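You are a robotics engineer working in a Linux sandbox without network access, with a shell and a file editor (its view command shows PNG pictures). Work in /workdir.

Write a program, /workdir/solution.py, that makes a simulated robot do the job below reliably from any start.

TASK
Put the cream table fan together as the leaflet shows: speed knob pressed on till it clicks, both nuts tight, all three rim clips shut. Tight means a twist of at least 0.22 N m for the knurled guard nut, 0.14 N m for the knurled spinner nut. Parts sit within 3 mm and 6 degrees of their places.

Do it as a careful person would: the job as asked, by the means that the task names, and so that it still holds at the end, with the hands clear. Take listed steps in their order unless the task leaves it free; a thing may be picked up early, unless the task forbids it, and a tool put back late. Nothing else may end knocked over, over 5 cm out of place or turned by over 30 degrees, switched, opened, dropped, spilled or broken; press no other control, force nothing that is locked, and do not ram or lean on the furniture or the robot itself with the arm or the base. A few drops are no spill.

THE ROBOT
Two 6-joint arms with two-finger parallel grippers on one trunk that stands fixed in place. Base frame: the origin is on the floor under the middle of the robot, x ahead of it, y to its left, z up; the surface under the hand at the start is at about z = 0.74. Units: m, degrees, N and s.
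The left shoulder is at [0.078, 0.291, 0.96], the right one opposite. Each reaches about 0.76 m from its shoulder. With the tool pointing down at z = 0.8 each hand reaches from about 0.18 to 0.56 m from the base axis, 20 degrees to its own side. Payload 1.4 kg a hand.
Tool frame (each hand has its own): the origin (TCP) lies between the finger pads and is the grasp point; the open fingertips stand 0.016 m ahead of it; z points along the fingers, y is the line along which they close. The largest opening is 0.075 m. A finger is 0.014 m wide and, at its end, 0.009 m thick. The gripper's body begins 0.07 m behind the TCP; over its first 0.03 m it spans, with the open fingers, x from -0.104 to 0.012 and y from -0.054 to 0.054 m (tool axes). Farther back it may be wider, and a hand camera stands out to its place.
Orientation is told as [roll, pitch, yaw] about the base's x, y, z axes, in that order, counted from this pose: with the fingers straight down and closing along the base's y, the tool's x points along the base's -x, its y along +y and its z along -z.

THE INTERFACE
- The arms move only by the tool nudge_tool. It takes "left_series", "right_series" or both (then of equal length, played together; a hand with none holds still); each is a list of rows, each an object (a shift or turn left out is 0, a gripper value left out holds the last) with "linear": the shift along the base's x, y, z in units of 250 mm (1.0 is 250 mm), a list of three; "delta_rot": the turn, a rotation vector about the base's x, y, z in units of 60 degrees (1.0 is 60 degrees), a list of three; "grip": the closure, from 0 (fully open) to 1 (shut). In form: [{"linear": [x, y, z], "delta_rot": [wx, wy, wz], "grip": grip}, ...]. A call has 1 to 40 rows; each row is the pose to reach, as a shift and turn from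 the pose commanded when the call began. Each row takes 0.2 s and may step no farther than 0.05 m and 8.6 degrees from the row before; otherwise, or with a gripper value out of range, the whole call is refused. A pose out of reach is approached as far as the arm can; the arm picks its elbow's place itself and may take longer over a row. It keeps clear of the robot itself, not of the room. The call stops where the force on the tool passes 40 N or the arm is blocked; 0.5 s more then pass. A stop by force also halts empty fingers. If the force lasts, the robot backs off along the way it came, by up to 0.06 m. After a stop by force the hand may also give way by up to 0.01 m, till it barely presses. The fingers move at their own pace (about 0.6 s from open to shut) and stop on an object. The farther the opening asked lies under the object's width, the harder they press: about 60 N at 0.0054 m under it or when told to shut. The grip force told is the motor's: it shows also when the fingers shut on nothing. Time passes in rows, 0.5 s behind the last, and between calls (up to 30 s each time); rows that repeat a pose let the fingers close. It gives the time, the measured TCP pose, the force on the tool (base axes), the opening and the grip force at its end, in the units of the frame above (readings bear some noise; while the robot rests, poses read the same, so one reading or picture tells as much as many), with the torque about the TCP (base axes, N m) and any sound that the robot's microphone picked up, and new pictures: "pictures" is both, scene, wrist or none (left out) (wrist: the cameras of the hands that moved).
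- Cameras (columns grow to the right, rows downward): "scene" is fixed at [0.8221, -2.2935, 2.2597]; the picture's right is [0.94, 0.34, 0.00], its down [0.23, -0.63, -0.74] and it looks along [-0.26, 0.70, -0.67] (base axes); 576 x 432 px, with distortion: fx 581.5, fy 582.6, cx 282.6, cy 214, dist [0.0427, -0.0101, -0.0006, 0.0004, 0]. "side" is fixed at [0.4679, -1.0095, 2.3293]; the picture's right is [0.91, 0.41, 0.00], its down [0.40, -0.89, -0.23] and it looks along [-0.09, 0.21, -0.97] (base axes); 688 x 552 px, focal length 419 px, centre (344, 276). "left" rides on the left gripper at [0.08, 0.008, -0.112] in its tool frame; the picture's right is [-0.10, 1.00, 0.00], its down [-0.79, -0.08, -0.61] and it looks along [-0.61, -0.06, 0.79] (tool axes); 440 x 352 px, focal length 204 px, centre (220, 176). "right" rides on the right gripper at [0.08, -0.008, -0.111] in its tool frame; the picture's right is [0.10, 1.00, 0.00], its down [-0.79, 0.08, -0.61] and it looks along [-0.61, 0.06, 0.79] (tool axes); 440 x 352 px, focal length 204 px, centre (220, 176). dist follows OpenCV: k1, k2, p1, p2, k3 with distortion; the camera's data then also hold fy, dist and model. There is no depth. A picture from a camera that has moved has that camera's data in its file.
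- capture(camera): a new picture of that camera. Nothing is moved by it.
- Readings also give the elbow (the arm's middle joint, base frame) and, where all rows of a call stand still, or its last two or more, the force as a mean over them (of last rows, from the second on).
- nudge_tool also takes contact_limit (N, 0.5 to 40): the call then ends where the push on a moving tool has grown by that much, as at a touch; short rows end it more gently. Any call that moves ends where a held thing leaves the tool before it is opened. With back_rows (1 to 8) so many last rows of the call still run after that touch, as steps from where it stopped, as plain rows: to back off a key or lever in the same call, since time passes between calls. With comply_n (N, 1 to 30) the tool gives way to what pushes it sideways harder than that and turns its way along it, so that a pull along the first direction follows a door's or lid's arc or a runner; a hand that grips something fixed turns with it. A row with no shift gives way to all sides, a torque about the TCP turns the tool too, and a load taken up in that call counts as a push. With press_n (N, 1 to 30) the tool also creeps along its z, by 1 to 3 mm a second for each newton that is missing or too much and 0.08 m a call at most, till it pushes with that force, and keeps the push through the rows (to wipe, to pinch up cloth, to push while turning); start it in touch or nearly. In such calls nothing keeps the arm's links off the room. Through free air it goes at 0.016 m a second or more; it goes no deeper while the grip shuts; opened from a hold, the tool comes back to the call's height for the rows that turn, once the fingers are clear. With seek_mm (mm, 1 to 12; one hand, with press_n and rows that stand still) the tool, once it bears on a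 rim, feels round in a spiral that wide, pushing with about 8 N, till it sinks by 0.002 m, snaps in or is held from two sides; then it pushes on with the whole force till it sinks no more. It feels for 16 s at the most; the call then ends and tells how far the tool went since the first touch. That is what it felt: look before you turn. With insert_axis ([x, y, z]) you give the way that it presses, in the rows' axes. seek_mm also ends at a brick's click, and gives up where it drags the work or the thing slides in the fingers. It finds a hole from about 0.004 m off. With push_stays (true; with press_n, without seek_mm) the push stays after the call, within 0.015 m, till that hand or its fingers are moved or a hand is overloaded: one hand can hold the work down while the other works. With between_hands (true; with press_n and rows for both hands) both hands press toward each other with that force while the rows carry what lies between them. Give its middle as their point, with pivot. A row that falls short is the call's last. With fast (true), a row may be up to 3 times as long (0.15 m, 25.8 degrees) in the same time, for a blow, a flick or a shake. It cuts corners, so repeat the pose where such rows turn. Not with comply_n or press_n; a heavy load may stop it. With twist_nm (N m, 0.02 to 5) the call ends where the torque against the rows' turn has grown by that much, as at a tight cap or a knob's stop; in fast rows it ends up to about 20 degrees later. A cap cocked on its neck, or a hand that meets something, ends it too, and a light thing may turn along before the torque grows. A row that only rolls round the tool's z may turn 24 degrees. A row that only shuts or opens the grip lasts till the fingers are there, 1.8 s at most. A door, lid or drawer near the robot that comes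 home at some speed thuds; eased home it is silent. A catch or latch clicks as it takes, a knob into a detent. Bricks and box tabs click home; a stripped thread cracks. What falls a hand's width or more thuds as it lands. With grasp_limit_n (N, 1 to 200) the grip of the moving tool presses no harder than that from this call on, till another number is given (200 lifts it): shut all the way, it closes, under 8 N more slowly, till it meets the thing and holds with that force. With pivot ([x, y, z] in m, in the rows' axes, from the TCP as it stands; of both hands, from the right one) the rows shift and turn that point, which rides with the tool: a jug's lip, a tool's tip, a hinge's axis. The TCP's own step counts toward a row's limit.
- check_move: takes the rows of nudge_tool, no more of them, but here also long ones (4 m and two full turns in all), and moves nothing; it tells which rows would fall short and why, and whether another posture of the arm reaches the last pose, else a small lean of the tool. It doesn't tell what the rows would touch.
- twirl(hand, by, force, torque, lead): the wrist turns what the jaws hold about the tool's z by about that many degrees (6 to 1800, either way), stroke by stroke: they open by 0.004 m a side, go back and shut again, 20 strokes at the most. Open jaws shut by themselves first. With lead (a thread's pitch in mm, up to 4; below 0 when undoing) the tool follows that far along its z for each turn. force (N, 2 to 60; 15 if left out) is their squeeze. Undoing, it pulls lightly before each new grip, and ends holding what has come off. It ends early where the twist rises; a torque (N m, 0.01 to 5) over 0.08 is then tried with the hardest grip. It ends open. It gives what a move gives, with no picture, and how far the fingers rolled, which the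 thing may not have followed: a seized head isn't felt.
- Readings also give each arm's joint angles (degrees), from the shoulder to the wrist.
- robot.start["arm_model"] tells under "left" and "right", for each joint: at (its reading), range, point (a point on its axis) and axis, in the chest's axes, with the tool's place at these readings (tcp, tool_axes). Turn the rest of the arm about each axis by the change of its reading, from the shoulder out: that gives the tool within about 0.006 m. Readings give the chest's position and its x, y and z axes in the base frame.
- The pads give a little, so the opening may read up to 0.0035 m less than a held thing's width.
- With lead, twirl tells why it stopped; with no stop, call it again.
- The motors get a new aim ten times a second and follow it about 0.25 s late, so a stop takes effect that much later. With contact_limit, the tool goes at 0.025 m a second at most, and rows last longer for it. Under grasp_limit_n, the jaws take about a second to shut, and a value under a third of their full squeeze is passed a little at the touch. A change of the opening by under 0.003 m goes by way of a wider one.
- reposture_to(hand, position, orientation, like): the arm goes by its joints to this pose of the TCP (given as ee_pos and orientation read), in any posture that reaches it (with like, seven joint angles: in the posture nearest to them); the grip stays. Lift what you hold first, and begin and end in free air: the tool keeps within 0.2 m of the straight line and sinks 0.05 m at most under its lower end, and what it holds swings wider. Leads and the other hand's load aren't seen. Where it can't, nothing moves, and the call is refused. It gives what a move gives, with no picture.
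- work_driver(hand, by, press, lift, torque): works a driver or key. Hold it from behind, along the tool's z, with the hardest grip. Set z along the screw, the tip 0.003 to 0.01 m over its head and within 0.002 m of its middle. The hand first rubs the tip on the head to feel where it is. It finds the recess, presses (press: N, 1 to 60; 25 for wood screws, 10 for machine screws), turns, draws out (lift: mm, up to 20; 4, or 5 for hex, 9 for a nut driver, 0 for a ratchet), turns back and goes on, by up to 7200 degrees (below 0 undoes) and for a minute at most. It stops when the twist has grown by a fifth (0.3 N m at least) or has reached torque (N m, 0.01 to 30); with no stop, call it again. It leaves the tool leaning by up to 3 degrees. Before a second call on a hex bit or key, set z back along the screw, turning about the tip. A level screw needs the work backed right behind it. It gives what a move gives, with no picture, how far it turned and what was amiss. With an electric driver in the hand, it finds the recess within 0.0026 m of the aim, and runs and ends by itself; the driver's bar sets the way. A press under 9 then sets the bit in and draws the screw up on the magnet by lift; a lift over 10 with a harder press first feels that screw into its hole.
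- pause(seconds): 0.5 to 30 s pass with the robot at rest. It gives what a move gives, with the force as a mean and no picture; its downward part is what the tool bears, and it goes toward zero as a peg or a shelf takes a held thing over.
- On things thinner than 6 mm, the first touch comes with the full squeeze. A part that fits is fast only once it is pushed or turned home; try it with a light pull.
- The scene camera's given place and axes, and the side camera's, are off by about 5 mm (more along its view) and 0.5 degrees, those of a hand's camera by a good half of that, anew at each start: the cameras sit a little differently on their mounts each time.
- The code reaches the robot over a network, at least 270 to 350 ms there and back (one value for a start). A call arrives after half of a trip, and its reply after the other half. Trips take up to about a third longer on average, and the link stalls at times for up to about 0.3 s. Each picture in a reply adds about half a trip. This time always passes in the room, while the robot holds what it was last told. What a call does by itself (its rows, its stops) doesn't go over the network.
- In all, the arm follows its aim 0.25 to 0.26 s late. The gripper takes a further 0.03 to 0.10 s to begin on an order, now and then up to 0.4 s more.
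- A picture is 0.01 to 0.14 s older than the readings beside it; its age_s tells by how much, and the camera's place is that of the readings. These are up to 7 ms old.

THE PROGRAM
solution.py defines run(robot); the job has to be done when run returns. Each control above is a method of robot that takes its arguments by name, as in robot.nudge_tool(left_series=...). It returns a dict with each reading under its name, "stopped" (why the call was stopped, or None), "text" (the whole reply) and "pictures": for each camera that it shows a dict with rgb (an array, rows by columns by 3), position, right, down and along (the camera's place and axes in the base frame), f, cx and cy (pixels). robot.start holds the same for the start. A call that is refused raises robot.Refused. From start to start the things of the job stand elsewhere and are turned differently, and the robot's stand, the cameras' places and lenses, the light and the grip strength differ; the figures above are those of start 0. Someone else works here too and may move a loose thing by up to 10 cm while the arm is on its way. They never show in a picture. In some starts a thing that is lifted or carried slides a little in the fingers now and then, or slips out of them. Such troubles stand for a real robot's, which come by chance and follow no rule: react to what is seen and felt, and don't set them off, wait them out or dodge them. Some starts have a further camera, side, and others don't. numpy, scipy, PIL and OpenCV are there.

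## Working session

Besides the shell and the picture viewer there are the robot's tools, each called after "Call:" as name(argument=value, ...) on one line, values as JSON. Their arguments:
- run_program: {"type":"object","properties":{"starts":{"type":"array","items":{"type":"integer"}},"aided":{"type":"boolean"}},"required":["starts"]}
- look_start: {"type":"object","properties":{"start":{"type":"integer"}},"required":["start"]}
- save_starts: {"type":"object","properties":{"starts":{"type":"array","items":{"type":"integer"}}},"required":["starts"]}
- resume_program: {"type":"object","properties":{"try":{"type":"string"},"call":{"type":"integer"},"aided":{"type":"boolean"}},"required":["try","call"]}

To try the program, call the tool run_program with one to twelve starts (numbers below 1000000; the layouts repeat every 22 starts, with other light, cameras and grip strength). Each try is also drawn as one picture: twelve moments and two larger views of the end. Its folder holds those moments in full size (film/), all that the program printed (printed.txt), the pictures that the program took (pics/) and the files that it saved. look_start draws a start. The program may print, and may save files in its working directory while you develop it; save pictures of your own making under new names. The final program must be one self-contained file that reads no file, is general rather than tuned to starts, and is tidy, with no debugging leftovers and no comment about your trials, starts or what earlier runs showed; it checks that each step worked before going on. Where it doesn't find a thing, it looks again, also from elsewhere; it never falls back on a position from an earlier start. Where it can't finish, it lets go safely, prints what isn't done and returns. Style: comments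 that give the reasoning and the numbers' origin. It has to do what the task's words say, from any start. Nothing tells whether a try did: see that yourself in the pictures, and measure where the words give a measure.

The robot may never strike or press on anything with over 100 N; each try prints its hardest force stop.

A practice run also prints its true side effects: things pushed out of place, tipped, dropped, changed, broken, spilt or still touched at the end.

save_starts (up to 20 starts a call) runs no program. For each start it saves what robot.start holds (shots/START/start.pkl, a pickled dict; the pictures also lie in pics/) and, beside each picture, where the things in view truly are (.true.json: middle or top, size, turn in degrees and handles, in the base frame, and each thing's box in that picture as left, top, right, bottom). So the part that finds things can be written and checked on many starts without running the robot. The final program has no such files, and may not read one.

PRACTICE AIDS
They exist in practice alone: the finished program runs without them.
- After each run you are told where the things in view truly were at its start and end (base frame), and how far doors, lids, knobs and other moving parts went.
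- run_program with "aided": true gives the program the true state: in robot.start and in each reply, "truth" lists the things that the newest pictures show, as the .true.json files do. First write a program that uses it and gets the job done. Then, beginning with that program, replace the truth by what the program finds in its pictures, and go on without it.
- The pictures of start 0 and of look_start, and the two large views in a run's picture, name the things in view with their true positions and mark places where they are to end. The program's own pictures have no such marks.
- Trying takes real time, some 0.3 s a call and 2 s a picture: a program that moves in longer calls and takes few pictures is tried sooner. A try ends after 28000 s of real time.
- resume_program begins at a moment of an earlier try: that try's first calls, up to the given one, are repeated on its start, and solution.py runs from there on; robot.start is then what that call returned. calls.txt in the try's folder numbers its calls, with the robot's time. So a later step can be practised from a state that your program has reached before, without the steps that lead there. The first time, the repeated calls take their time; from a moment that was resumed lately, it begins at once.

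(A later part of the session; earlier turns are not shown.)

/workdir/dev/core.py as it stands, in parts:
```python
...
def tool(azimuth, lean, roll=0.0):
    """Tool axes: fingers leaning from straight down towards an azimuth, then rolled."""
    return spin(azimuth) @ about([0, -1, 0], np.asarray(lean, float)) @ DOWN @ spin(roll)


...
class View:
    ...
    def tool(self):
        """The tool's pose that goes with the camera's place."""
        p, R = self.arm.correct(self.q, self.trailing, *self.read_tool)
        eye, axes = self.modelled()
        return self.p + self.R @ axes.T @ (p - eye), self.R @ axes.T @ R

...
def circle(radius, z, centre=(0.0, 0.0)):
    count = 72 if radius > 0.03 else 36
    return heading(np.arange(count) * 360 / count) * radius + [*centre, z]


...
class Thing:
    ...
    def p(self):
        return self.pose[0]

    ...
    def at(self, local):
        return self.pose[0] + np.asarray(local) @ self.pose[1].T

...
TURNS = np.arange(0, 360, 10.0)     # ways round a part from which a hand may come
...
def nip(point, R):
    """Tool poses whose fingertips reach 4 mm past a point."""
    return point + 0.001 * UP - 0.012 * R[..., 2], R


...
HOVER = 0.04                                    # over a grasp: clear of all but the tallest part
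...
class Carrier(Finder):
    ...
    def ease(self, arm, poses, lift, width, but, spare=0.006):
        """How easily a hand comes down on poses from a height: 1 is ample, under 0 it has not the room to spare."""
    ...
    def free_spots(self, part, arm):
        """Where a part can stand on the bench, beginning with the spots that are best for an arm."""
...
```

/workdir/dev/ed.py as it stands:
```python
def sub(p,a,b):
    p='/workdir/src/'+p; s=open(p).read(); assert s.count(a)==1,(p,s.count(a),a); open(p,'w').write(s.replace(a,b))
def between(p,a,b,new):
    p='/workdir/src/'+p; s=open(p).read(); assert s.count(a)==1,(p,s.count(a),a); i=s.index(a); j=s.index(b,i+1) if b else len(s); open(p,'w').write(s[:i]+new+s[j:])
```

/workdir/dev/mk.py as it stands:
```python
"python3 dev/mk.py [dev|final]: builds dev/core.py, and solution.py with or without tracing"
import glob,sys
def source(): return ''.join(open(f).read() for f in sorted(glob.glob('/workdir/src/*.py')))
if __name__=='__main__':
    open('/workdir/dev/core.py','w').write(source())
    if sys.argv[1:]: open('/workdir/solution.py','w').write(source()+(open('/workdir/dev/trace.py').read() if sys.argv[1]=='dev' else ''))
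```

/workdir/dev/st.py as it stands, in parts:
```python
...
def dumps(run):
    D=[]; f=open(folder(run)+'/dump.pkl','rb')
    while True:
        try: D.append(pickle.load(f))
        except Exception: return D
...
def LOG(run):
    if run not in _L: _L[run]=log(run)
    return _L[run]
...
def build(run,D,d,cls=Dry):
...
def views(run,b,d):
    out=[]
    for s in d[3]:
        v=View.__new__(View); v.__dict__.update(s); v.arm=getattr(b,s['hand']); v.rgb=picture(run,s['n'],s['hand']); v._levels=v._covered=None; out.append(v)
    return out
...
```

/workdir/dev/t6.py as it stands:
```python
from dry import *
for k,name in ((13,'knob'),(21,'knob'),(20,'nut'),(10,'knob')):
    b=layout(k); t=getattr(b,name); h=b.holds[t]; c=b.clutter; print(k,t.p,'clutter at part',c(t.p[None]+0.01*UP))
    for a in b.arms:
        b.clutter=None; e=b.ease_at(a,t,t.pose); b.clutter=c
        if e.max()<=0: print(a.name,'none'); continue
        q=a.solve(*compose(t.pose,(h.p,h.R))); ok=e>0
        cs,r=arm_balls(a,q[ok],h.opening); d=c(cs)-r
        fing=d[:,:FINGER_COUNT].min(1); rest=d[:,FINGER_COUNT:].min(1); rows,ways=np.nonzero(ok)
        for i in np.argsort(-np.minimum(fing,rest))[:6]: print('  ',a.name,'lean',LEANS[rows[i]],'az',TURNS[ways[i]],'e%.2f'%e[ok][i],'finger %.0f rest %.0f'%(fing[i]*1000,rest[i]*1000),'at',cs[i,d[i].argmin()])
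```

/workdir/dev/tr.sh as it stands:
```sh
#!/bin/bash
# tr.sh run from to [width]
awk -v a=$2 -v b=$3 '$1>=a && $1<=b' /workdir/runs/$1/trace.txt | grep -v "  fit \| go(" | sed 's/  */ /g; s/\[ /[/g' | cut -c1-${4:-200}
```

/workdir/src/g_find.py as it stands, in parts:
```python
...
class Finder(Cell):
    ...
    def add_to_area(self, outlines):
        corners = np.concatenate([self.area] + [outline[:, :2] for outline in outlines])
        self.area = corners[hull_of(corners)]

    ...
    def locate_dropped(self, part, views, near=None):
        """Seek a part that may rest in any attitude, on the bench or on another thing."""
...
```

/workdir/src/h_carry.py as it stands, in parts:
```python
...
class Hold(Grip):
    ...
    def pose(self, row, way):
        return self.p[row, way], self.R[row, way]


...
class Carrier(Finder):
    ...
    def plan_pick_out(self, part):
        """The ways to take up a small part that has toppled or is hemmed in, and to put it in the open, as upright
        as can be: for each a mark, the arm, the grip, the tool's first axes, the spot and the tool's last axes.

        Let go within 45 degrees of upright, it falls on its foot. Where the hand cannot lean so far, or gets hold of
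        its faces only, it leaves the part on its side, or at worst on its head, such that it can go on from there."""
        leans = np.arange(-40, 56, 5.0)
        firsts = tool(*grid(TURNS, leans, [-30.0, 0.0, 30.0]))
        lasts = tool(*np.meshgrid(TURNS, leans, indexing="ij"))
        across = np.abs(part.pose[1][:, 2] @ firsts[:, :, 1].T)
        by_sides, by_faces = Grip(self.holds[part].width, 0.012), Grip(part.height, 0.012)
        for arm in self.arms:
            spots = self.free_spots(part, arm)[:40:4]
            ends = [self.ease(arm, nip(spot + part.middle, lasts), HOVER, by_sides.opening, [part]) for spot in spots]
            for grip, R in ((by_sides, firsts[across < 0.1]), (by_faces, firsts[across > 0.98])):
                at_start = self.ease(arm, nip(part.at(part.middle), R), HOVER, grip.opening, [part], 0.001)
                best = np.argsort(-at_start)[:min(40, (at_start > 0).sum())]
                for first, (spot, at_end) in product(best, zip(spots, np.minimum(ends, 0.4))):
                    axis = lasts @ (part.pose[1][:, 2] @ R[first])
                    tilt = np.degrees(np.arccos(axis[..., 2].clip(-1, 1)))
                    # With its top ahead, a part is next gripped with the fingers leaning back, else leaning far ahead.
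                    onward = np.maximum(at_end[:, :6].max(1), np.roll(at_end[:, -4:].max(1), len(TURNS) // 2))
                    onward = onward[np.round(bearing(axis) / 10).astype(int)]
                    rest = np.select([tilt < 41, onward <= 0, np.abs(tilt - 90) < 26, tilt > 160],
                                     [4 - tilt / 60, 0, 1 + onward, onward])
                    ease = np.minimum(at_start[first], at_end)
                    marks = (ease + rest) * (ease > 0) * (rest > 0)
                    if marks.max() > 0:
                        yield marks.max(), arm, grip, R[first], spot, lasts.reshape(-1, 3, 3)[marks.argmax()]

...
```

```bash
cd /workdir; cat src/c_move.py; cat dev/dry.py | head -80
```

```text
# ---------------------------------------------------------------- clearance

# Cross-sections of a finger: tool z, least and greatest x, thickness (from the task's
# figures and from the outline that one hand's camera sees of the other).
FINGER = np.array([[0.016, -0.008, 0.007, 0.006], [0.008, -0.015, 0.008, 0.009], [0.0, -0.021, 0.008, 0.010],
                   [-0.012, -0.031, 0.009, 0.014], [-0.025, -0.043, 0.009, 0.020], [-0.04, -0.058, 0.010, 0.030],
                   [-0.053, -0.092, 0.011, 0.038], [-0.066, -0.095, 0.012, 0.038]])
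FINGER_POINTS = np.array([[x, y, z] for z, x0, x1, thick in FINGER for y in (0.0, thick)
                          for x in np.linspace(x0, x1, 2 + int((x1 - x0) / 0.014))])
# Balls (x, y, z, radius) round the gripper's body, its motor, the camera and the camera's stalk.
HAND_BALLS = np.array([[x, y, -0.078, 0.017] for x in np.linspace(-0.088, -0.004, 4)
                       for y in np.linspace(-0.039, 0.039, 4)]
                      + [[-0.044, 0, z, 0.031] for z in (-0.105, -0.135, -0.165)]
                      + [[0.088, y, -0.12, 0.016] for y in (-0.007, 0.007)]
                      + [[x, 0, -0.121, 0.012] for x in (0.02, 0.04, 0.06)])
FINGER_COUNT = 2 * len(FINGER_POINTS)
FOREARM = 6     # balls along it


def arm_balls(arm, q, width):
    """Centres and radii of balls that cover the fingers (first), the hand and the forearm (last)."""
    p, R, P, A = arm.forward(q)
    finger = FINGER_POINTS + [0, width / 2, 0]
    local = np.r_[finger, finger * [1, -1, 1], HAND_BALLS[:, :3]]
    along = np.linspace(0, 1, FOREARM)[:, None]
    motor = P[..., 3:4, :] - 0.015 * A[..., 3:4, :]     # that of joint 4 stands out to one side
    centres = np.concatenate([p[..., None, :] + local @ inverse(R), P[..., 4:5, :], motor,
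                              P[..., 3:4, :] * (1 - along) + P[..., 2:3, :] * along], -2)
    return centres, np.r_[np.zeros(FINGER_COUNT), HAND_BALLS[:, 3], 0.04, 0.05, [0.045] * FOREARM]


def tube(inner, outer, low, high, centre=(0.0, 0.0)):
    """Distance function of an upright tube; with an inner radius of 0 it is a full cylinder."""
    def distance(points):
        radius = norm(points[..., :2] - centre)
        out = np.maximum(radius - outer, inner - radius) if inner else radius - outer
        up = np.maximum(points[..., 2] - high, low - points[..., 2])
        return np.hypot(np.maximum(out, 0), np.maximum(up, 0)) + np.minimum(np.maximum(out, up), 0)
    return distance


def box(centre, half, R=np.eye(3)):
    """Distance function of a box."""
    def distance(points):
        out = np.abs((points - centre) @ R) - half
        return norm(np.maximum(out, 0)) + np.minimum(out.max(-1), 0)
    return distance


def clearance(obstacles, centres, radii):
    gap = np.full(centres.shape[:-2], 1.0)
    for distance in obstacles:
        gap = np.minimum(gap, (distance(centres) - radii).min(-1))
    return gap


def blend(start, end, shares):
    """Poses on the straight way between two poses."""
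    (p0, R0), (p1, R1) = start, end
    shares = np.asarray(shares, float)[:, None]
    return p0 + shares * (p1 - p0), turn(shares * rotvec(R1 @ R0.T)) @ R0


# ---------------------------------------------------------------- motion

STIFFNESS = 600.0   # N per m by which the command lies beyond what the hand touches
HOP = 0.014         # friction swallows up to 8 mm of a move that turns back
STRETCH = 0.05      # the slack of an elbow bent by 50 degrees; any straighter, a soft arm may begin to shake
NO_LEAD = np.zeros(3), np.eye(3)


class Body:
    """The robot's controls, in true poses."""

    def __init__(self, robot):
        self.robot = robot
        self.arms = [Arm(robot.start, name) for name in HANDS]
        self.left, self.right = self.arms
        self.sounds = ""    # what the microphone has picked up
        self.take(robot.start)
        for arm in self.arms:
            arm.aim = arm.read      # the pose commanded last, from which a call's rows count
            # The camera's place on the hand, as it is read.
            arm.mount = relative(arm.read, View(arm, robot.start["pictures"][arm.name], self.other(arm)).read)

    def other(self, arm):
        return self.left if arm is self.right else self.right

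    def take(self, reply):
        for arm in self.arms:
            arm.note(reply)
        self.sounds += reply.get("heard") or ""
        return reply

    def look(self, arm):
        """A picture of a hand's camera, taken once the arm is still: the picture is older than the readings.

        A stretched arm may sway, and two readings may then agree by chance, so it has to give three."""
        for attempt in range(5):
            before = arm.read[0]
            if attempt or arm.slack(arm.q) < STRETCH:
                self.stay(arm, 1)
            sway = norm(arm.read[0] - before)
            if sway > 0.0065 and arm.slack(arm.q) < STRETCH:    # a steady arm comes to rest within 5 mm
                arm.reserve = 0.9 * STRETCH
            if sway < 0.0018 or attempt == 4:
                view = View(arm, self.robot.capture(camera=arm.name)["pictures"][arm.name], self.other(arm))
                if norm(view.read[0] - compose(arm.read, arm.mount)[0]) < 0.0018:
                    break
        return view

    def play(self, arm, p, R, width=None, **options):
        """Command a series of poses, given as they are read."""
        rows = [{"linear": (shift / 0.25).tolist(), "delta_rot": (np.degrees(swing) / 60).tolist()}
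                for shift, swing in zip(p - arm.aim[0], rotvec(R @ arm.aim[1].T))]
        if width is not None:
            for row in rows:
                row["grip"] = float(np.clip(1 - width / OPEN, 0, 1))
        try:
            reply = self.take(self.robot.nudge_tool(**{arm.name + "_series": rows}, **options))
        except self.robot.Refused as why:
            raise Trouble(f"a move of the {arm.name} hand was refused: {why}")
        # After a stop the robot goes on from where the hand is.
        arm.aim = arm.read if reply["stopped"] else (p[-1], R[-1])
        if any(word in (reply["stopped"] or "") for word in ("blocked", "passed its limit")):
            if arm.slack(arm.told.solve(p, R)).min() < STRETCH:
                arm.reserve = 0.9 * STRETCH
            self.take(self.robot.pause(seconds=4))
            arm.aim = arm.read
            raise Trouble(f"the {arm.name} hand was {reply['stopped']}")
        return reply

    def stay(self, arm, rows, **options):
        """Play rows that stand still."""
        return self.play(arm, np.array([arm.aim[0]] * rows), np.array([arm.aim[1]] * rows), **options)

    def lag(self, arm, push=0.0):
        """The shift and turn by which the command lies beyond the hand, with a push (N) downward added.

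        Friction and a load account for a centimetre at most; any more would press on something."""
        shift, swing = arm.aim[0] - arm.read[0], rotvec(arm.aim[1] @ arm.read[1].T)
        return (shift * 0.01 / max(norm(shift), 0.01) - push / STIFFNESS * UP,
                turn(swing * 0.06 / max(norm(swing), 0.06)))

    def follow(self, arm, path, lead=NO_LEAD, push=0.0, step=0.035, swing=7.5, **options):
        """Follow a dense path of true joint angles, easing in and out; returns the last reply.

        lead: a shift and turn by which the command is to run ahead of the path.
        push: N with which fingertips that are in touch bear down. The wrist is far softer than the
              arm, so a command that merely lay lower would push sideways as much as down."""
        p, R = arm.reading_for(path + push * arm.strain(path))
        p, R = np.r_[[arm.aim[0]], p + lead[0]], np.r_[[arm.aim[1]], lead[1] @ R]
        cost = np.maximum(norm(np.diff(p, axis=0)) / step, np.degrees(norm(rotvec(R[1:] @ inverse(R[:-1])))) / swing)
        cost = np.r_[0, np.cumsum(cost + 1e-9)]
        count = int(np.ceil(cost[-1])) + 1
        pace = np.r_[0.5, np.ones(count - 2), 0.5] if count > 2 else np.array([0.5, 0.5])
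        places = np.interp(np.cumsum(pace) / pace.sum() * cost[-1], cost, np.arange(len(cost)))
        poses = [blend((p[k], R[k]), (p[k + 1], R[k + 1]), [place - k])
                 for place, k in zip(places, np.minimum(places.astype(int), len(p) - 2))]
        p, R = (np.concatenate(part + part[-1:]) for part in zip(*poses))
        for first in range(0, len(p), 40):
            reply = self.play(arm, p[first:first + 40], R[first:first + 40], **options)
            if reply["stopped"]:
                break
        return reply

    def trace(self, arm, p, R, **options):
        """Go through a dense series of true poses."""
        path = arm.solve(p, R)
        if np.isnan(path).any():
            raise Trouble(f"the {arm.name} hand cannot reach {np.round(p[-1], 3)}")
        return self.follow(arm, path, **options)

    def line(self, arm, p, R=None, **options):
        """Go straight to a true pose."""
        start = arm.pose()
        return self.trace(arm, *blend(start, (p, start[1] if R is None else R), np.linspace(0, 1, 11)[1:]), **options)

    def settle(self, arm, p, R, within=0.0006):
        """Come down on a pose by a hop; returns by how much it is missed.

        The joints' friction leaves a millimetre or two of a sideways move undone, and sets that free on the way
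        down. After a hop the hand lags behind its command just as it will further down, to about 0.4 mm."""
        hop = next((hop for hop in (HOP, HOP / 2) if arm.margin(arm.solve(p + hop * UP, R)) > 0), 0.0)
        heights = hop * np.sin(np.linspace(0, np.pi, 11))[1:, None]
        lead, lags = self.lag(arm), []
        for attempt in range(6):
            self.trace(arm, p + heights * UP, np.array([R] * len(heights)), lead=lead, step=0.003, swing=4)
            miss, swing = arm.pose()[0] - p, np.degrees(norm(rotvec(R @ arm.pose()[1].T)))
            if max(norm(miss * [1, 1, 0.4]), swing / 1000) < (within if attempt < 2 else 0.0015 * attempt - 0.0015):
                break
            # An arm that sticks and slips stops a little differently each time: the mean is the best guess.
            lags.append(self.lag(arm))
            lead = np.mean([lag[0] for lag in lags], 0), lags[-1][1]
        return norm(miss)

    def lean_on(self, arm, push=0.0):
        """Push down with so many N from where the hand is; with none, the hand goes slack."""
        return self.follow(arm, arm.joints()[None], push=push, step=0.005, swing=2)

    def grip(self, arm, width, force=200.0, on=0.0):
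        """Open the fingers to a width, or shut them (width 0) with a force on something that is `on` wide."""
        for _ in range(2):      # now and then they set off late, and are still on their way when the call ends
            reply = self.stay(arm, 2, width=width, grasp_limit_n=force)
            if abs(arm.width - max(width, on)) < 0.003:
                break
        return reply
"the whole job without physics or pictures: tests the planning on the true layouts"
import os,sys,json,glob,pickle,time; sys.path.insert(0,'/workdir/dev')
from core import *
import core
np.set_printoptions(linewidth=200,suppress=True,precision=3)
NAMES={'fan':'cream table fan','speed knob':'speed knob','rear guard':'rear guard','guard nut':'knurled guard nut','propeller':'blue propeller','spinner nut':'knurled spinner nut','front guard':'front guard'}
def true_pose(T,t):
    x=T[NAMES[t.name]]; c=np.array(x['centre'])
    if t.name=='fan': c=c+0.03*heading(x['yaw']+90)
    return np.r_[c[:2],x['foot_top_z'][0]],spin(x['yaw']+(6 if t.name=='propeller' else 0))
def put(a,pose):
    q=a.solve(*pose); a.q=q-a.bias(q,0); a.aim=a.read=a.told.forward(a.q)[:2]
class Fake:
    Refused=ZeroDivisionError
    def __init__(s,k): s.start=pickle.load(open(f'/workdir/shots/{k}/start.pkl','rb'))
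class Dry(Fitter):
    out=''; rows=0; calls=0; pics=0; near=None; turned=0; shut=()
    def play(s,arm,p,R,width=None,**o):
        s.rows+=len(p); s.calls+=1; stop=None
        P=np.r_[[arm.aim[0]],p]; Q=np.r_[[arm.aim[1]],R]
        assert norm(np.diff(P,axis=0)).max()<0.05 and np.degrees(norm(rotvec(Q[1:]@inverse(Q[:-1])))).max()<8.6
        arm.aim=arm.read=(p[-1],R[-1]); arm.q=arm.told.solve(*arm.read)
        if width is not None:
            arm.width=width
            if width==0 and o['grasp_limit_n']!=30:
                t=min(s.things[1:],key=lambda t:t.distance(arm.pose()[0][None])[0]); arm.width=s.holds[t].width
        if 'twist_nm' in o:
            s.turned+=1
            if s.turned%4==0 or o['twist_nm']>0.2: stop='torque'
        for t in s.things:
            if t.holder: t.pose=compose(t.holder.pose(),t.in_hand)
        return {'stopped':stop,'heard':'snap','text':''}
    def look(s,arm): s.pics+=1; return None
    def confirm(s,*a): pass
    def track_fan(s,*a): pass
    def track_load(s,*a): pass
    def refit(s,t,*a):
        t.strayed=False; return True
    def locate(s,t,*a,**k): t.strayed=False; t.pose=(t.p,spin(t.yaw+s.random.uniform(-10,10))); return True
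    def lift_off(s,*a): return False
    def measure_nut(s,arm,nut,place): s.place(nut,(s.fan.at(place),np.eye(3))); return 0
    def seated(s,part,seat,views,proud=0): s.place(part,(s.fan.at(seat),spin(part.yaw))); return True
    def is_shut(s,c,v): return c in s.shut
    def push_clip(s,c,l):
        m,arm,R=max((s.pusher(a,c) for a in s.arms),key=lambda w:w[0]); s.out+=' c%s%.1f'%(arm.name[0],m); super().push_clip(c,l); s.shut=(*s.shut,c)
    def pick(s,part,plan):
        s.out+=' %s:%s%.1f/%d'%(part.name[:3],plan.arm.name[0],plan.mark,s.holds[part].cost[plan.row,0]/.003+.5); super().pick(part,plan)
    def drag(s,d):
        v=d.hubs[-1]-d.hubs[0]; a=np.radians(bearing(v)-s.propeller.yaw-bearing(d.spot))
        s.out+=' DRAG:%s%s%d@%d,dn%d,m%.1f'%(d.arm.name[0],'o'*int(norm(d.spot)>.06),norm(v)*1000,bearing(v),11*np.cos(a)-15*np.sin(a),d.mark); super().drag(d)
    def follow(s,*a,push=0,**k): return super().follow(*a,**k)
    def lean_on(s,arm,push=0):
        if push>9: s.sounds+='snap'; s.out+=' press:%s%d'%(arm.name[0],np.degrees(np.arccos(-arm.pose()[1][2,2])))
        return super().lean_on(arm,push)
    def track_clips(s,*a): pass
    def set_down(s,*a): s.out+='>'; super().set_down(*a)
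    def stroke_ease(s,*a):
        r=super().stroke_ease(*a); s.out+=' s%d'%r[0]; return r
    def watch(s,*a,**k):
        r=super().watch(*a,**k); s.out+='' if r else '-w'; return r
core.fit=lambda *a,**k:Fit(None,0)
def layout(k,shift=(-0.008,0,0)):
    T={}
    for f in glob.glob(f'/workdir/shots/{k}/pics/*.true.json')+glob.glob(f'/workdir/shots/{k+22}/pics/*.true.json'):
        for x in json.load(open(f))['things']: T.setdefault(x['name'],x)
    b=Dry(Fake(k))
    for t in b.things: p,R=true_pose(T,t); t.pose=(p+shift,R)
    for a in b.arms: put(a,(np.array([0.26,0.38*a.side,1.03]),tool(15*a.side,8)))
    f=f'/workdir/dev/state/cl_{k%22}.pkl'
    if os.path.exists(f):
        P,(corner,field,voxel)=pickle.load(open(f,'rb'))
        for t in b.things: t.pose=(np.r_[P[t.name][0][:2],TABLE],P[t.name][1])
        b.clutter=lambda points: ndimage.map_coordinates(field, np.moveaxis((points - corner) / voxel, -1, 0), order=1, mode="nearest")
    else:
        x=T['leaflet']; u,v=np.meshgrid(np.linspace(-.2,.2,30),np.linspace(-.18,.18,30)); y=x['yaw']
        tree=cKDTree(np.array(x['centre'])+shift+u.reshape(-1,1)*heading(y)+v.reshape(-1,1)*(heading(y+90)+UP)*0.707)
        b.clutter=lambda p:np.minimum(tree.query(p,distance_upper_bound=0.1)[0],0.1)-0.012
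    b.add_to_area([circle(t.radius,0,t.p[:2]) for t in b.things]+[b.fan.at(circle(0.03,0,STEM[:2]))])
    return b
if __name__=='__main__':
```

```bash
cd /workdir; export OMP_NUM_THREADS=1 OPENBLAS_NUM_THREADS=1; python3 dev/mk.py >/dev/null; cat > /tmp/u2.py <<'E'
import sys; sys.path.insert(0,'/workdir/dev')
from dry2 import *
np.set_printoptions(linewidth=220,precision=2,suppress=True)
for a in sys.argv[1:]:
    run,n=a.split(':'); D=dumps(run); d=[x for x in D if x[1]=='locate' and x[0]<=int(n)][-1]; b=build(run,D,d); V=views(run,b,d); t=next(t for t in b.things if t.name==d[2])
    b.locate_dropped(t,V,near=t.p); b.add_to_area([circle(0.012,0,t.p[:2])]); print(a,t.p,t.tilt)
    for x in b.things: print(x.name,x.p)
    leans=np.arange(-60,81,5.); L=tool(*np.meshgrid(TURNS,leans,indexing='ij')); print(leans)
    for arm in b.arms:
        print(arm.name,'start',b.ease(arm,nip(t.at(t.middle),L),HOVER,0.042,[t],0.001).max(0))
        for s in b.free_spots(t,arm)[:40:4]: print(s[:2],b.ease(arm,nip(s+t.middle,L),HOVER,0.042,[t]).max(0).clip(-1))
E
python3 /tmp/u2.py 046_start251:868
```

```text
046_start251:868 [ 0.56 -0.28  0.76] 180.0
fan [ 0.5  -0.09  0.74]
front guard [0.36 0.04 0.74]
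propeller [ 0.5  -0.09  0.91]
rear guard [ 0.5  -0.09  0.89]
guard nut [ 0.5  -0.09  0.89]
speed knob [ 0.42 -0.16  0.76]
spinner nut [ 0.56 -0.28  0.76]
[-60. -55. -50. -45. -40. -35. -30. -25. -20. -15. -10.  -5.   0.   5.  10.  15.  20.  25.  30.  35.  40.  45.  50.  55.  60.  65.  70.  75.  80.]
left start [-5.2 -5.2 -5.2 -5.2 -5.2 -5.2 -5.2 -5.2 -5.2 -5.2 -5.2 -5.2 -5.2 -5.2 -5.2 -5.2 -5.2 -5.2 -5.2 -5.2 -5.2 -5.2 -5.2 -5.2 -5.2 -5.2 -5.2 -5.2 -5.2]
[0.52 0.1 ] [-0.24 -0.14 -0.08 -0.05 -0.04 -0.04  0.08  0.15  0.29  0.36  0.51  0.52  0.48  0.67  0.95  0.9   0.86  0.83  0.79  0.77  0.74  0.73  0.49 -0.17 -0.77 -0.36 -1.   -1.   -0.2 ]
[0.52 0.14] [-0.6  -0.47 -0.38 -0.07 -0.04 -0.29 -0.15 -0.03  0.21  0.66  0.93  0.98  0.95  0.94  0.95  0.9   0.86  0.83  0.79  0.77  0.74  0.73  0.49 -0.19 -0.65 -1.   -0.07 -0.03 -0.25]
[0.52 0.06] [-0.08 -0.54 -0.45 -0.39 -0.35  0.23  0.36  0.57  0.28 -0.43 -0.03 -0.01 -0.09 -0.1   0.57  0.7   0.5   0.25  0.75  0.77  0.74  0.73  0.49 -0.66 -0.3  -1.   -1.   -0.32 -0.08]
[0.5  0.08] [-0.49 -0.37 -0.14 -0.25 -0.23  0.27  0.37  0.56  0.79  0.79  0.32  0.38  0.59  0.85  0.95  0.9   0.86  0.83  0.79  0.77  0.74  0.73  0.49 -0.66 -0.27 -0.19 -0.84 -1.   -0.13]
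[0.5 0.1] [-0.12 -0.03 -0.1  -0.07 -0.06  0.07  0.17  0.38  0.48  0.65  0.78  0.85  0.83  0.99  0.95  0.9   0.86  0.83  0.79  0.77  0.74  0.73  0.49 -0.66 -1.   -0.18 -0.71 -0.05 -0.13]
[0.5  0.12] [-0.01 -0.18 -0.11 -0.08 -0.06 -0.07  0.06  0.31  0.47  0.45  0.5   0.73  0.97  0.99  0.95  0.9   0.86  0.83  0.79  0.77  0.74  0.73  0.49 -0.36 -0.19 -0.   -0.34 -0.03 -0.16]
[0.48 0.02] [-0.27 -0.16 -0.09 -0.05 -0.03  0.06 -0.05 -0.08 -0.12 -0.17 -0.23 -0.29 -0.37 -0.02 -0.04 -0.15 -0.29 -0.18 -1.   -0.01 -0.33 -0.31 -0.   -0.24 -0.05 -0.54 -1.   -1.   -0.17]
[0.5  0.14] [-0.46 -0.34 -0.03 -0.22 -0.2  -0.2  -0.07  0.08  0.25  0.51  0.93  0.98  1.    0.99  0.95  0.9   0.86  0.83  0.79  0.77  0.74  0.73  0.49 -0.01 -0.39 -0.82 -0.   -0.15 -0.07]
[0.48 0.  ] [-0.14 -0.04 -0.29 -0.24 -0.19 -0.05 -0.22 -0.24 -0.03 -0.08 -0.13 -0.2  -0.16 -0.07 -0.17 -0.22 -0.41 -0.01 -0.38 -1.   -1.   -1.   -0.1  -0.28 -1.   -1.   -1.   -1.   -0.03]
[0.48 0.06] [-0.53 -0.41 -0.33 -0.06 -0.25  0.35  0.4   0.39  0.38  0.41  0.23  0.53  0.69  0.9   0.68  0.02  0.04 -0.01  0.21  0.27  0.31  0.35  0.24 -0.2  -0.65 -1.   -0.03 -0.   -0.27]
right start [-0.02 -0.34 -0.26 -0.21 -0.09  0.2   0.23  0.27  0.31  0.36  0.41  0.46  0.52  0.47  0.42  0.38  0.34  0.31  0.27  0.25  0.23  0.21  0.19 -0.28 -1.5  -0.13 -0.76 -4.88 -0.05]
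[ 0.56 -0.28] [-0.01 -0.36 -0.28 -0.23 -0.02  0.42  0.75  0.79  0.83  0.88  0.93  0.85  0.76  0.66  0.95  0.9   0.86  0.83  0.8   0.77  0.75  0.73  0.5  -0.39 -1.   -0.12 -0.74 -0.06 -0.03]
[ 0.56 -0.24] [-0.08 -0.32 -0.25 -0.21 -0.19  0.42  0.75  0.79  0.83  0.4   0.17 -0.04 -0.24  0.24  0.95  0.9   0.86  0.83  0.79  0.77  0.75  0.73  0.5  -0.31 -1.   -0.41 -1.   -1.   -0.13]
[ 0.54 -0.28] [-0.41 -0.29 -0.01 -0.17 -0.08  0.42  0.75  0.79  0.83  0.88  0.93  0.86  0.54  0.95  0.95  0.9   0.86  0.83  0.8   0.77  0.75  0.73  0.5  -0.58 -0.26 -0.76 -0.31 -0.02 -0.02]
[ 0.54 -0.3 ] [-0.62 -0.48 -0.39 -0.04 -0.31  0.42  0.75  0.79  0.83  0.88  0.93  0.98  0.99  0.99  0.95  0.9   0.86  0.83  0.8   0.77  0.75  0.73  0.5  -0.22 -0.65 -1.   -0.03 -0.   -0.28]
[ 0.56 -0.2 ] [-0.6  -0.23 -0.37 -0.32 -0.28  0.42  0.12 -0.22 -0.33 -0.01 -0.07 -0.01 -0.03 -0.09 -0.21 -0.32 -0.32 -0.12 -1.   -0.   -0.28 -0.19  0.29 -0.65 -1.   -0.11 -1.   -1.   -0.  ]
[ 0.52 -0.24] [-0.33 -0.23 -0.17 -0.01 -0.13  0.42  0.75  0.79  0.22 -0.01 -0.05  0.05  0.68  0.86  0.63  0.54  0.48  0.29  0.54  0.77  0.75  0.73  0.5  -0.25 -0.16 -0.47 -0.33 -0.02 -0.23]
[ 0.6 -0.3] [-0.81 -0.66 -0.55 -0.48 -0.4   0.42  0.75  0.7   0.64  0.62  0.55  0.4  -0.06 -0.71 -1.    0.59  0.86  0.83  0.8   0.77  0.75  0.73  0.5  -0.65 -1.   -1.   -1.   -1.   -1.  ]
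[ 0.6  -0.24] [-0.15 -0.16 -0.08 -0.04 -0.02  0.42  0.75  0.73  0.6   0.4   0.17  0.1   0.02 -0.9  -1.    0.35  0.86  0.83  0.8   0.77  0.75  0.73  0.5  -0.65 -1.   -1.   -1.   -1.   -1.  ]
[ 0.54 -0.18] [-0.16 -0.07 -0.01 -0.08 -0.07 -0.07 -0.01 -0.05 -0.09 -0.15 -0.21 -0.03 -0.03 -0.44 -0.03 -0.14 -0.25 -0.06 -0.3  -0.   -0.09 -0.43 -0.55 -0.65 -0.3  -0.36 -1.   -1.   -0.03]
[ 0.5  -0.26] [-0.01 -0.54 -0.16 -0.57 -0.4   0.42  0.75  0.79  0.83  0.58  0.54  0.73  1.    0.99  0.95  0.9   0.86  0.83  0.8   0.77  0.75  0.73  0.5  -0.41 -0.05 -0.26 -0.64 -0.04 -0.06]
```

```bash
cd /workdir; export OMP_NUM_THREADS=1 OPENBLAS_NUM_THREADS=1; cat > /tmp/e2.py <<'E'
import sys; sys.path.insert(0,'dev')
from ed import *
between('h_carry.py','''                best = np.argsort(-at_start)[:min(40''','''                    tilt = np.degrees(np.arccos(axis[..., 2]''','''                in_hand, order = part.pose[1][:, 2] @ R, np.argsort(-at_start)[:(at_start > 0).sum()]
                # Of the grasps in which the part lies alike, the easiest will do.
                unlike = {tuple(np.round(12 * in_hand[k])): k for k in order[::-1]}.values()
                for first, (spot, at_end) in product(unlike, zip(spots, np.minimum(ends, 0.4))):
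                    axis = lasts @ in_hand[first]
''')
sub('h_carry.py','''                    rest = np.select([tilt < 41, onward <= 0, np.abs(tilt - 90) < 26, tilt > 160],
                                     [4 - tilt / 60, 0, 1 + onward, onward])
''','''                    # Tipped past its side, a squat part may fall on its head.
                    rest = np.select([tilt < 41, onward <= 0, np.abs(tilt - 90) < 26, tilt > 160],
                                     [4 - tilt / 60, 0, 1 + onward - np.maximum(tilt - 95, 0) / 30, onward])
''')
E
python3 /tmp/e2.py; python3 dev/mk.py >/dev/null; python3 /tmp/t6.py 046_start251:455 046_start251:868 046_start251:674 046_start251:1271; grep -l "pick_out(" runs/04[3-6]*/trace.txt
```

```text
046_start251:455 spinner nut True err [4. 3. 0.] tilt 176 180 7s  w30 tilt 96> left lean 50 w30 tilt 23> left lean 50 10s
046_start251:868 spinner nut True err [-1.  0. -2.] tilt 180 180 29s  w30 tilt 95> right lean 50 w30 tilt 27> right lean 50 10s
046_start251:674 spinner nut True err [-1.  2. -1.] tilt 170 180 23s  w30 tilt 177> right lean 10 w30 tilt 95> right lean 50 w30 tilt 27> right lean 50 14s
046_start251:1271 spinner nut True err [-1. -0. -0.] tilt 173 180 26s  w30 tilt 105> right lean 35 w30 tilt 25> right lean 35 9s
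runs/043_start252/trace.txt
runs/043_start254/trace.txt
runs/043_start256/trace.txt
runs/043_start257/trace.txt
runs/043_start258/trace.txt
runs/043_start259/trace.txt
runs/043_start261/trace.txt
runs/043_start263/trace.txt
runs/044_start266/trace.txt
runs/044_start272/trace.txt
runs/044_start273/trace.txt
runs/044_start274/trace.txt
runs/046_start251/trace.txt
```

```bash
cd /workdir; dev/tr.sh 046_start285 440 500 200 | grep -v "  fit " | head -60; cat /tmp/lg.py; python3 /tmp/lg.py 046_start285 468 492 right | cut -c1-230
```

```text
 442 1140 track_fan((v,v)) -> None [458.5 -71.1 742.5] y137.4 t0.0 err[0.6 0.5 2.5] y2.6 tt0 
 442 1140 track_load(right,(v,v)) -> None [459.7 -71.6 947.3] y17.1 t0.1 err[-3.2 2. 1.3] y0.2 tt0 | on fan [-1.2 -0.4 204.8] true [-4.9 -2.1 206. ] y-118 
 445 1152 settle(right,[0.453 -0.069 0.98 ],.) -> 0.001026 
 445 1152 = -> True 
 445 1152 lower(right,([0. 0. 0.169],.),0.0335)
 447 1158 = -> 0.001014 
 448 1159 lean_on(right) -> {} p[451.9 -69.1 942.4] F[0.6, 1.0, 0.0] 
 449 1160 grip(right,0.0636) -> {} w63.5 F0.0 
 453 1164 track_fan((v,v)) -> None [458.2 -70.9 742.6] y137.4 t0.0 err[0.3 0.7 2.6] y2.5 tt0 
 453 1164 refit(propeller,(v,v),(0.001,0.001,0.002,2,2,3),(6,4,3,2,1.5)) -> True [458.3 -71.2 909.2] y17.2 t0.4 err[-3.6 2.4 0.2] y0.3 tt0 | on fan [-0.2 0.1 166.6] true [-4.2 -1.5 169. ] y-118 
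 453 1164 seated(propeller,[0. 0. 0.169],(v,v),0) -> True 
 453 1164 fit_spinner()
 453 1164 stroke_ease(spinner nut,[0. 0. 0.195]) -> (100,{}) 
 453 1164 fetch(spinner nut,{},None)
 453 1164 pick(spinner nut,Plan(1.64 left row9 way0 turn230))
 456 1174 grip(left,0.0542,30) -> {} w54.7 F0.0 
 459 1180 refit(spinner nut,(v),(0.004,0.004,0.001,0,0,3),(8,6,4,3,2,1.5)) -> False [416.6 200.7 740. ] y-0.0 t0.0 err[-16.4 70.3 -0. ] tt0 
 459 1180 XX confirm the spinner nut is not where it was
 459 1180 XX pick the spinner nut is not where it was
 459 1180 XX fetch the spinner nut is not where it was
 459 1180 XX fit_spinner the spinner nut is not where it was
 460 1180 TRUTH spinner nut fresh [0.45, 0.145, 0.749] z [0.74, 0.759] yaw 134.0 tilt 0 from fan [160.7 -124.8 9. ]
 460 1180 clear_hands()
 462 1186 find_again(spinner nut)
 463 1190 watch(left,[0.417 0.201 0.74 ],f,(0.25,0.31),(spinner nut)) -> True 
 465 1196 watch(left,[0.417 0.201 0.74 ],f,(0.25,0.31),(spinner nut)) -> True 
 470 1213 watch(right,[0.417 0.201 0.74 ],f,(0.25,0.31),(spinner nut)) -> True 
 473 1219 !! right stopped in row 11 (right hand): the arm was blocked; the commanded pose is now the measured one | stops so far: 1 | stopped in row 11 (right hand): the arm was blocked; the commande
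 474 1224 XX go the right hand was stopped in row 11 (right hand): the arm was blocked; the commanded pose is now the measured one
 474 1224 XX watch the right hand was stopped in row 11 (right hand): the arm was blocked; the commanded pose is now the measured one
 474 1224 XX find_again the right hand was stopped in row 11 (right hand): the arm was blocked; the commanded pose is now the measured one
 475 1224 TRUTH spinner nut fresh [0.45, 0.145, 0.749] z [0.74, 0.759] yaw 134.0 tilt 0 from fan [160.7 -124.8 9. ]
 475 1224 clear_hands()
 476 1233 !! right None | stops so far: 1 F [2.5, 1.0, 2.0] T [0.01, -0.04, -0.07]
 477 1235 !! right None | stops so far: 1 F [0.1, 0.0, 0.3] T [0.03, -0.01, -0.01]
 477 1235 find_again(spinner nut)
 478 1238 !! left None | stops so far: 1 F [-0.5, 0.2, 0.1] T [-0.05, 0.04, -0.03]
 478 1238 watch(left,[0.417 0.201 0.74 ],f,(0.25,0.31),(spinner nut)) -> True 
 480 1245 !! left None | stops so far: 1 F [2.9, -0.8, -0.2] T [-0.05, -0.01, 0.01]
 480 1245 watch(left,[0.417 0.201 0.74 ],f,(0.25,0.31),(spinner nut)) -> True 
 482 1250 !! left None | stops so far: 1 F [1.8, -0.3, 1.5] T [0.05, -0.02, -0.02]
 483 1259 !! right None | stops so far: 1 F [-1.0, -2.6, -0.1] T [-0.04, -0.03, -0.03]
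 484 1262 !! right None | stops so far: 1 F [-1.9, -1.0, -0.2] T [0.06, -0.01, -0.03]
 485 1264 !! right None | stops so far: 1 F [-0.5, -0.2, 0.6] T [0.04, -0.03, -0.02]
 485 1264 watch(right,[0.417 0.201 0.74 ],f,(0.25,0.31),(spinner nut)) -> True 
 487 1266 !! right None | stops so far: 1 F [1.0, 0.0, -0.5] T [-0.01, 0.02, 0.04]
 488 1270 !! right None | stops so far: 1 F [0.9, 1.2, 0.1] T [-0.02, 0.05, 0.02]
 489 1272 !! right stopped in row 3 (right hand): the arm was blocked; the commanded pose is now the measured one | stops so far: 2 | stopped in row 3 (right hand): the arm was blocked; the commanded 
 490 1276 XX go the right hand was stopped in row 3 (right hand): the arm was blocked; the commanded pose is now the measured one
 490 1276 XX watch the right hand was stopped in row 3 (right hand): the arm was blocked; the commanded pose is now the measured one
 490 1276 XX find_again the right hand was stopped in row 3 (right hand): the arm was blocked; the commanded pose is now the measured one
 491 1276 TRUTH spinner nut fresh [0.45, 0.145, 0.749] z [0.74, 0.759] yaw 134.0 tilt 0 from fan [160.7 -124.8 9. ]
import sys,pickle,numpy as np
run,a,b=sys.argv[1],int(sys.argv[2]),int(sys.argv[3])
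f=open(f'/workdir/runs/{run}/log.pkl','rb'); n=-1
while True:
    try: name,kw,r=pickle.load(f)
    except EOFError: break
    n+=1
    if a<=n<=b:
        h='left' if 'left_series' in kw or kw.get('camera')=='left' else 'right'
        if len(sys.argv)>4: h=sys.argv[4]
        if 'clock' not in r: print(n,name,kw); continue
        rows=kw.get(h+'_series',[])
        print(n,name,h,len(rows),'t%.1f'%r['clock'],r[h+'_ee_pos'],r[h+'_orientation'],'F',r[h+'_wrist_force'],'T',r[h+'_torque'],'q',r[h+'_joint angles'],(r['stopped'] or '')[:50], 'last',np.round(np.array(rows[-1]['linear'])*250,1) if rows else '')
468 nudge_tool right 40 t1210.4 [0.4069, 0.1853, 0.8946] [16.8, -45.6, 49.9] F [-2.8, -2.5, -0.2] T [0.0, 0.0, -0.06] q [49.8, 46.6, 0.0, 69.0, 18.8, 73.1, -0.1]  last [  82.8  569.5 -172.3]
469 nudge_tool right 2 t1211.7 [0.4043, 0.1825, 0.8822] [16.7, -44.2, 50.4] F [0.0, -0.2, -0.3] T [-0.02, 0.02, 0.0] q [49.8, 47.5, 0.0, 69.5, 18.8, 72.9, -0.4]  last [-2.  -1.9 -9.4]
470 nudge_tool right 3 t1213.2 [0.4114, 0.1757, 0.8747] [16.1, -44.2, 51.2] F [0.7, 0.5, 1.3] T [-0.01, 0.04, -0.01] q [48.7, 48.1, 0.0, 70.1, 18.2, 72.2, -1.9]  last [ 9.  -8.2 -9.6]
471 capture {'camera': 'right'}
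472 nudge_tool right 3 t1215.4 [0.4044, 0.1812, 0.8783] [16.3, -43.6, 51.2] F [2.4, 3.0, -0.2] T [0.0, -0.03, -0.01] q [49.7, 48.1, 0.0, 69.1, 19.5, 72.7, -1.1]  last [-10.7   9.8  12.9]
473 nudge_tool right 11 t1219.0 [0.3531, 0.2224, 0.8752] [29.8, -37.1, -19.1] F [0.3, -0.1, -0.9] T [-0.02, 0.01, -0.03] q [64.8, 48.8, 0.0, 68.4, 24.3, 117.9, 63.9] stopped in row 11 (right hand): the arm was blocke last [-47.8  
474 pause right 0 t1223.8 [0.3531, 0.2225, 0.8754] [29.8, -37.1, -19.1] F [0.7, -0.3, 0.4] T [0.0, 0.02, 0.04] q [64.8, 48.8, 0.0, 68.4, 24.3, 117.9, 63.9]  last 
475 capture {'camera': 'scene'}
476 nudge_tool right 40 t1233.4 [0.3488, -0.3661, 1.0672] [-1.2, -34.1, -13.1] F [2.5, 1.0, 2.0] T [0.01, -0.04, -0.07] q [-12.0, -13.8, 0.0, 100.4, 59.3, 91.9, 0.9]  last [  -5.9 -591.5  190.6]
477 nudge_tool right 3 t1235.0 [0.3241, -0.3808, 1.0634] [-2.2, -32.4, -13.5] F [0.1, 0.0, 0.3] T [0.03, -0.01, -0.01] q [-16.2, -16.7, 0.0, 102.8, 61.5, 90.7, -2.3]  last [-25.3 -14.3  -3.3]
478 nudge_tool right 0 t1238.3 [0.324, -0.3809, 1.0633] [-2.2, -32.4, -13.5] F [1.6, -0.1, 1.0] T [-0.03, -0.01, 0.03] q [-16.2, -16.7, 0.0, 102.8, 61.5, 90.7, -2.3]  last 
479 capture {'camera': 'left'}
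480 nudge_tool right 0 t1244.7 [0.3238, -0.3809, 1.0632] [-2.2, -32.4, -13.5] F [1.2, 0.2, -0.3] T [-0.01, 0.0, -0.02] q [-16.3, -16.8, 0.0, 102.8, 61.5, 90.7, -2.3]  last 
481 capture {'camera': 'left'}
482 nudge_tool right 0 t1249.5 [0.3237, -0.3809, 1.0631] [-2.2, -32.3, -13.5] F [1.1, 0.6, 0.3] T [0.01, -0.05, -0.02] q [-16.3, -16.8, 0.0, 102.8, 61.5, 90.7, -2.3]  last 
483 nudge_tool right 40 t1259.3 [0.3133, 0.2037, 0.9523] [35.5, -44.5, 48.2] F [-1.0, -2.6, -0.1] T [-0.04, -0.03, -0.03] q [54.2, 37.3, 0.0, 75.6, 19.9, 58.8, 5.0]  last [ -13.4  586.2 -113.2]
484 nudge_tool right 11 t1262.4 [0.3999, 0.1868, 0.8858] [17.6, -44.4, 49.9] F [-1.9, -1.0, -0.2] T [0.06, -0.01, -0.03] q [50.3, 47.4, 0.0, 69.2, 19.0, 72.6, 0.2]  last [ 93.9 -19.2 -68.4]
485 nudge_tool right 3 t1264.0 [0.4118, 0.1772, 0.8753] [16.7, -44.5, 50.2] F [-0.5, -0.2, 0.6] T [0.04, -0.03, -0.02] q [48.8, 47.9, 0.0, 70.6, 17.3, 72.3, -1.0]  last [10.6 -9.4 -9.6]
486 capture {'camera': 'right'}
487 nudge_tool right 4 t1266.5 [0.4005, 0.1865, 0.8804] [17.4, -44.1, 50.1] F [1.0, 0.0, -0.5] T [-0.01, 0.02, 0.04] q [50.2, 48.0, 0.0, 69.3, 18.7, 72.7, 0.1]  last [-11.9  12.4  13.5]
488 nudge_tool right 11 t1269.6 [0.3537, 0.2267, 0.884] [31.3, -37.4, -20.7] F [0.9, 1.2, 0.1] T [-0.02, 0.05, 0.02] q [65.1, 48.6, 0.0, 67.5, 24.6, 118.7, 64.5]  last [-48.2  41.3   2.3]
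489 nudge_tool right 3 t1271.6 [0.3422, 0.2261, 0.8708] [31.1, -37.4, -20.5] F [-0.8, -0.9, -1.0] T [0.03, 0.01, 0.02] q [66.3, 48.3, 0.0, 71.0, 22.1, 119.3, 65.5] stopped in row 3 (right hand): the arm was blocked last [-11.7  -0
490 pause right 0 t1276.4 [0.3422, 0.2261, 0.871] [31.1, -37.4, -20.5] F [0.7, -0.3, 0.6] T [0.02, 0.01, 0.0] q [66.3, 48.3, 0.0, 71.0, 22.1, 119.3, 65.5]  last 
491 capture {'camera': 'scene'}
```

```bash
cd /workdir; export OMP_NUM_THREADS=1 OPENBLAS_NUM_THREADS=1; cat > /tmp/u3.py <<'E'
import sys; sys.path.insert(0,'/workdir/dev')
from st import *
run='046_start285'; L=LOG(run)
for n in (473,489):
    name,kw,r=L[n]; print([l for l in r['text'].split('\n') if not l.startswith('truth')])
    print(np.round(np.array([x['linear'] for x in kw['right_series']])*250,1)); print(np.round(np.array([x['delta_rot'] for x in kw['right_series']])*60,1))
print(L[0][2]['arm_model']['right'])
E
python3 /tmp/u3.py | cut -c1-1500; grep -h "blocked" runs/04*/trace.txt | grep '!!' | cut -c1-120; grep -c blocked runs/04*/trace.txt | grep -v ":0"
```

```text
['clock: 1219.0', 'left_ee_pos: [0.289, 0.3886, 1.0406]', 'left_orientation: [-1.2, -23.3, 20.1]', 'left_wrist_force: [0.6, -0.7, -0.1]', 'left_torque: [-0.01, 0.01, 0.01]', 'left_grip_width: 0.0547', 'left_grasp_force: 0.1', 'left_joint angles: [-22.1, -16.0, 0.0, 104.8, 67.9, 88.0, -1.8]', 'left_elbow: [0.01, 0.28, 1.2144]', 'right_ee_pos: [0.3531, 0.2224, 0.8752]', 'right_orientation: [29.8, -37.1, -19.1]', 'right_wrist_force: [0.3, -0.1, -0.9]', 'right_torque: [-0.02, 0.01, -0.03]', 'right_grip_width: 0.0635', 'right_grasp_force: 0.1', 'right_joint angles: [64.8, 48.8, 0.0, 68.4, 24.3, 117.9, 63.9]', 'right_elbow: [0.1542, -0.1039, 1.1351]', "right joints allow a turn about the tool's z of: [50.0, -180.0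]", 'chest position: [0.0001, -0.0002, 0.9599]', 'chest axes: [[1.0, 0.0, 0.0], [0.0, 1.0, 0.0], [0.0, 0.0, 1.0]]', 'stops so far: 1', 'stopped in row 11 (right hand): the arm was blocked; the commanded pose is now the measured one']
[[ -5.1   3.5  -1.3]
 [-11.6   8.1  -3.6]
 [-17.6  12.8  -5.2]
 [-23.3  17.6  -6.2]
 [-28.6  22.4  -6.4]
 [-33.5  27.2  -5.9]
 [-38.   31.9  -4.6]
 [-42.2  36.5  -2.3]
 [-46.   40.8   0.9]
 [-47.8  42.8   2.9]
 [-47.8  42.8   2.9]]
[[ -0.6   1.2  -3.1]
 [ -1.4   3.4 -10. ]
 [ -1.7   5.2 -17. ]
 [ -1.5   6.7 -24. ]
 [ -0.8   7.8 -31.1]
 [  0.5   8.7 -38.2]
 [  2.4   9.3 -45.2]
 [  4.9   9.8 -51.9]
 [  8.1  10.  -58.5]
 [  9.9  10.  -61.6]
 [  9.9  10.  -61.6]]
['clock: 1271.6', 'left_ee_pos: [0.2895, 0.3876, 1.0406]', 'left_orientation: [-1.4, -23.4, 19.9]', 'left_wrist_force: [0.0, -0.3, 0.8]', 'left_torque: [-0.01, 0.0, -0.02]', 'left_grip_width: 0.0547', 'left_grasp_force: 0.1', 'left_joint angles: [-22.0, -16.1, 0.0, 104.9, 67.8, 87.8, -1.9]', 'left_elbow: [0.0138, 0.28, 1.2125]', 'right_ee_pos: [0.3422, 0.2261, 0.8708]', 'right_orientation: [31.1, -37.4, -20.5]', 'right_wrist_force: [-0.8, -0.9, -1.0]', 'right_torque: [0.03, 0.01, 0.02]', 'right_grip_width: 0.0635', 'right_grasp_force: 0.1', 'right_joint angles: [66.3, 48.3, 0.0, 71.0, 22.1, 119.3, 65.5]', 'right_elbow: [0.1488, -0.1008, 1.1366]', "right joints allow a turn about the tool's z of: [50.0, -190.0]", 'chest position: [0.0001, -0.0002, 0.9599]', 'chest axes: [[1.0, 0.0, 0.0], [0.0, 1.0, 0.0], [0.0, 0.0, 1.0]]', 'stops so far: 2', 'stopped in row 3 (right hand): the arm was blocked; the commanded pose is now the measured one']
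[[ -5.9   0.   -5.9]
 [-11.7  -0.  -11.7]
 [-11.7  -0.  -11.7]]
[[0.1 0.1 0. ]
 [0.1 0.2 0. ]
 [0.1 0.2 0. ]]
{'at': [-27.47, 5.17, 0.0, 93.26, 80.96, 90.27, -27.89], 'range': [[-148.0, 173.0], [-88.0, 118.0], [0.0, 0.0], [2.0, 175.0], [-88.0, 88.0], [2.0, 178.0], [-118.0, 118.0]], 'point': [[0.06, -0.3, -0.0409], [0.0778, -0.3092, 0.0], [0.0778, -0.3092, 0.0], [0.0989, -0.3202, 0.2629], [0.3217, -0.436, 0.2863], [0.3574, -0.4546, 0.2128], [0.3227, -0.4367, 0.177]], 'axis': [[0.0, 0.0, 1.0], [0.4612, 0.8873, 0.0], [0.0, 0.0, 0.0], [0.4612, 0.8873, 0.0], [0.4612, 0.8873, 0.0], [-0.8872, 0.4612, -0.0106], [0.0072, -0.0091, -0.9999]], 'slides': [False, False, False, False, False, False, False], 'tcp': [0.2796, -0.4382, 0.0457], 'tool_axes': [[-0.9999, -0.0074, -0.0071], [-0.0074, 0.9999, -0.0092], [0.0072, -0.0091, -0.9999]]}
 341   808   !! left stopped in row 7 (left hand): the arm was blocked (hand on something outside); the commanded pose i
 378   913   !! left stopped in row 8 (left hand): the arm was blocked (hand on something outside); the commanded pose i
 473  1219   !! right stopped in row 11 (right hand): the arm was blocked; the commanded pose is now the measured one | 
 489  1272   !! right stopped in row 3 (right hand): the arm was blocked; the commanded pose is now the measured one | s
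 473  1154         !! right stopped in row 20 (right hand): the arm was blocked; the commanded pose is now the measured 
runs/041_start197/trace.txt:6
runs/046_start285/trace.txt:8
runs/046_start329/trace.txt:6
```

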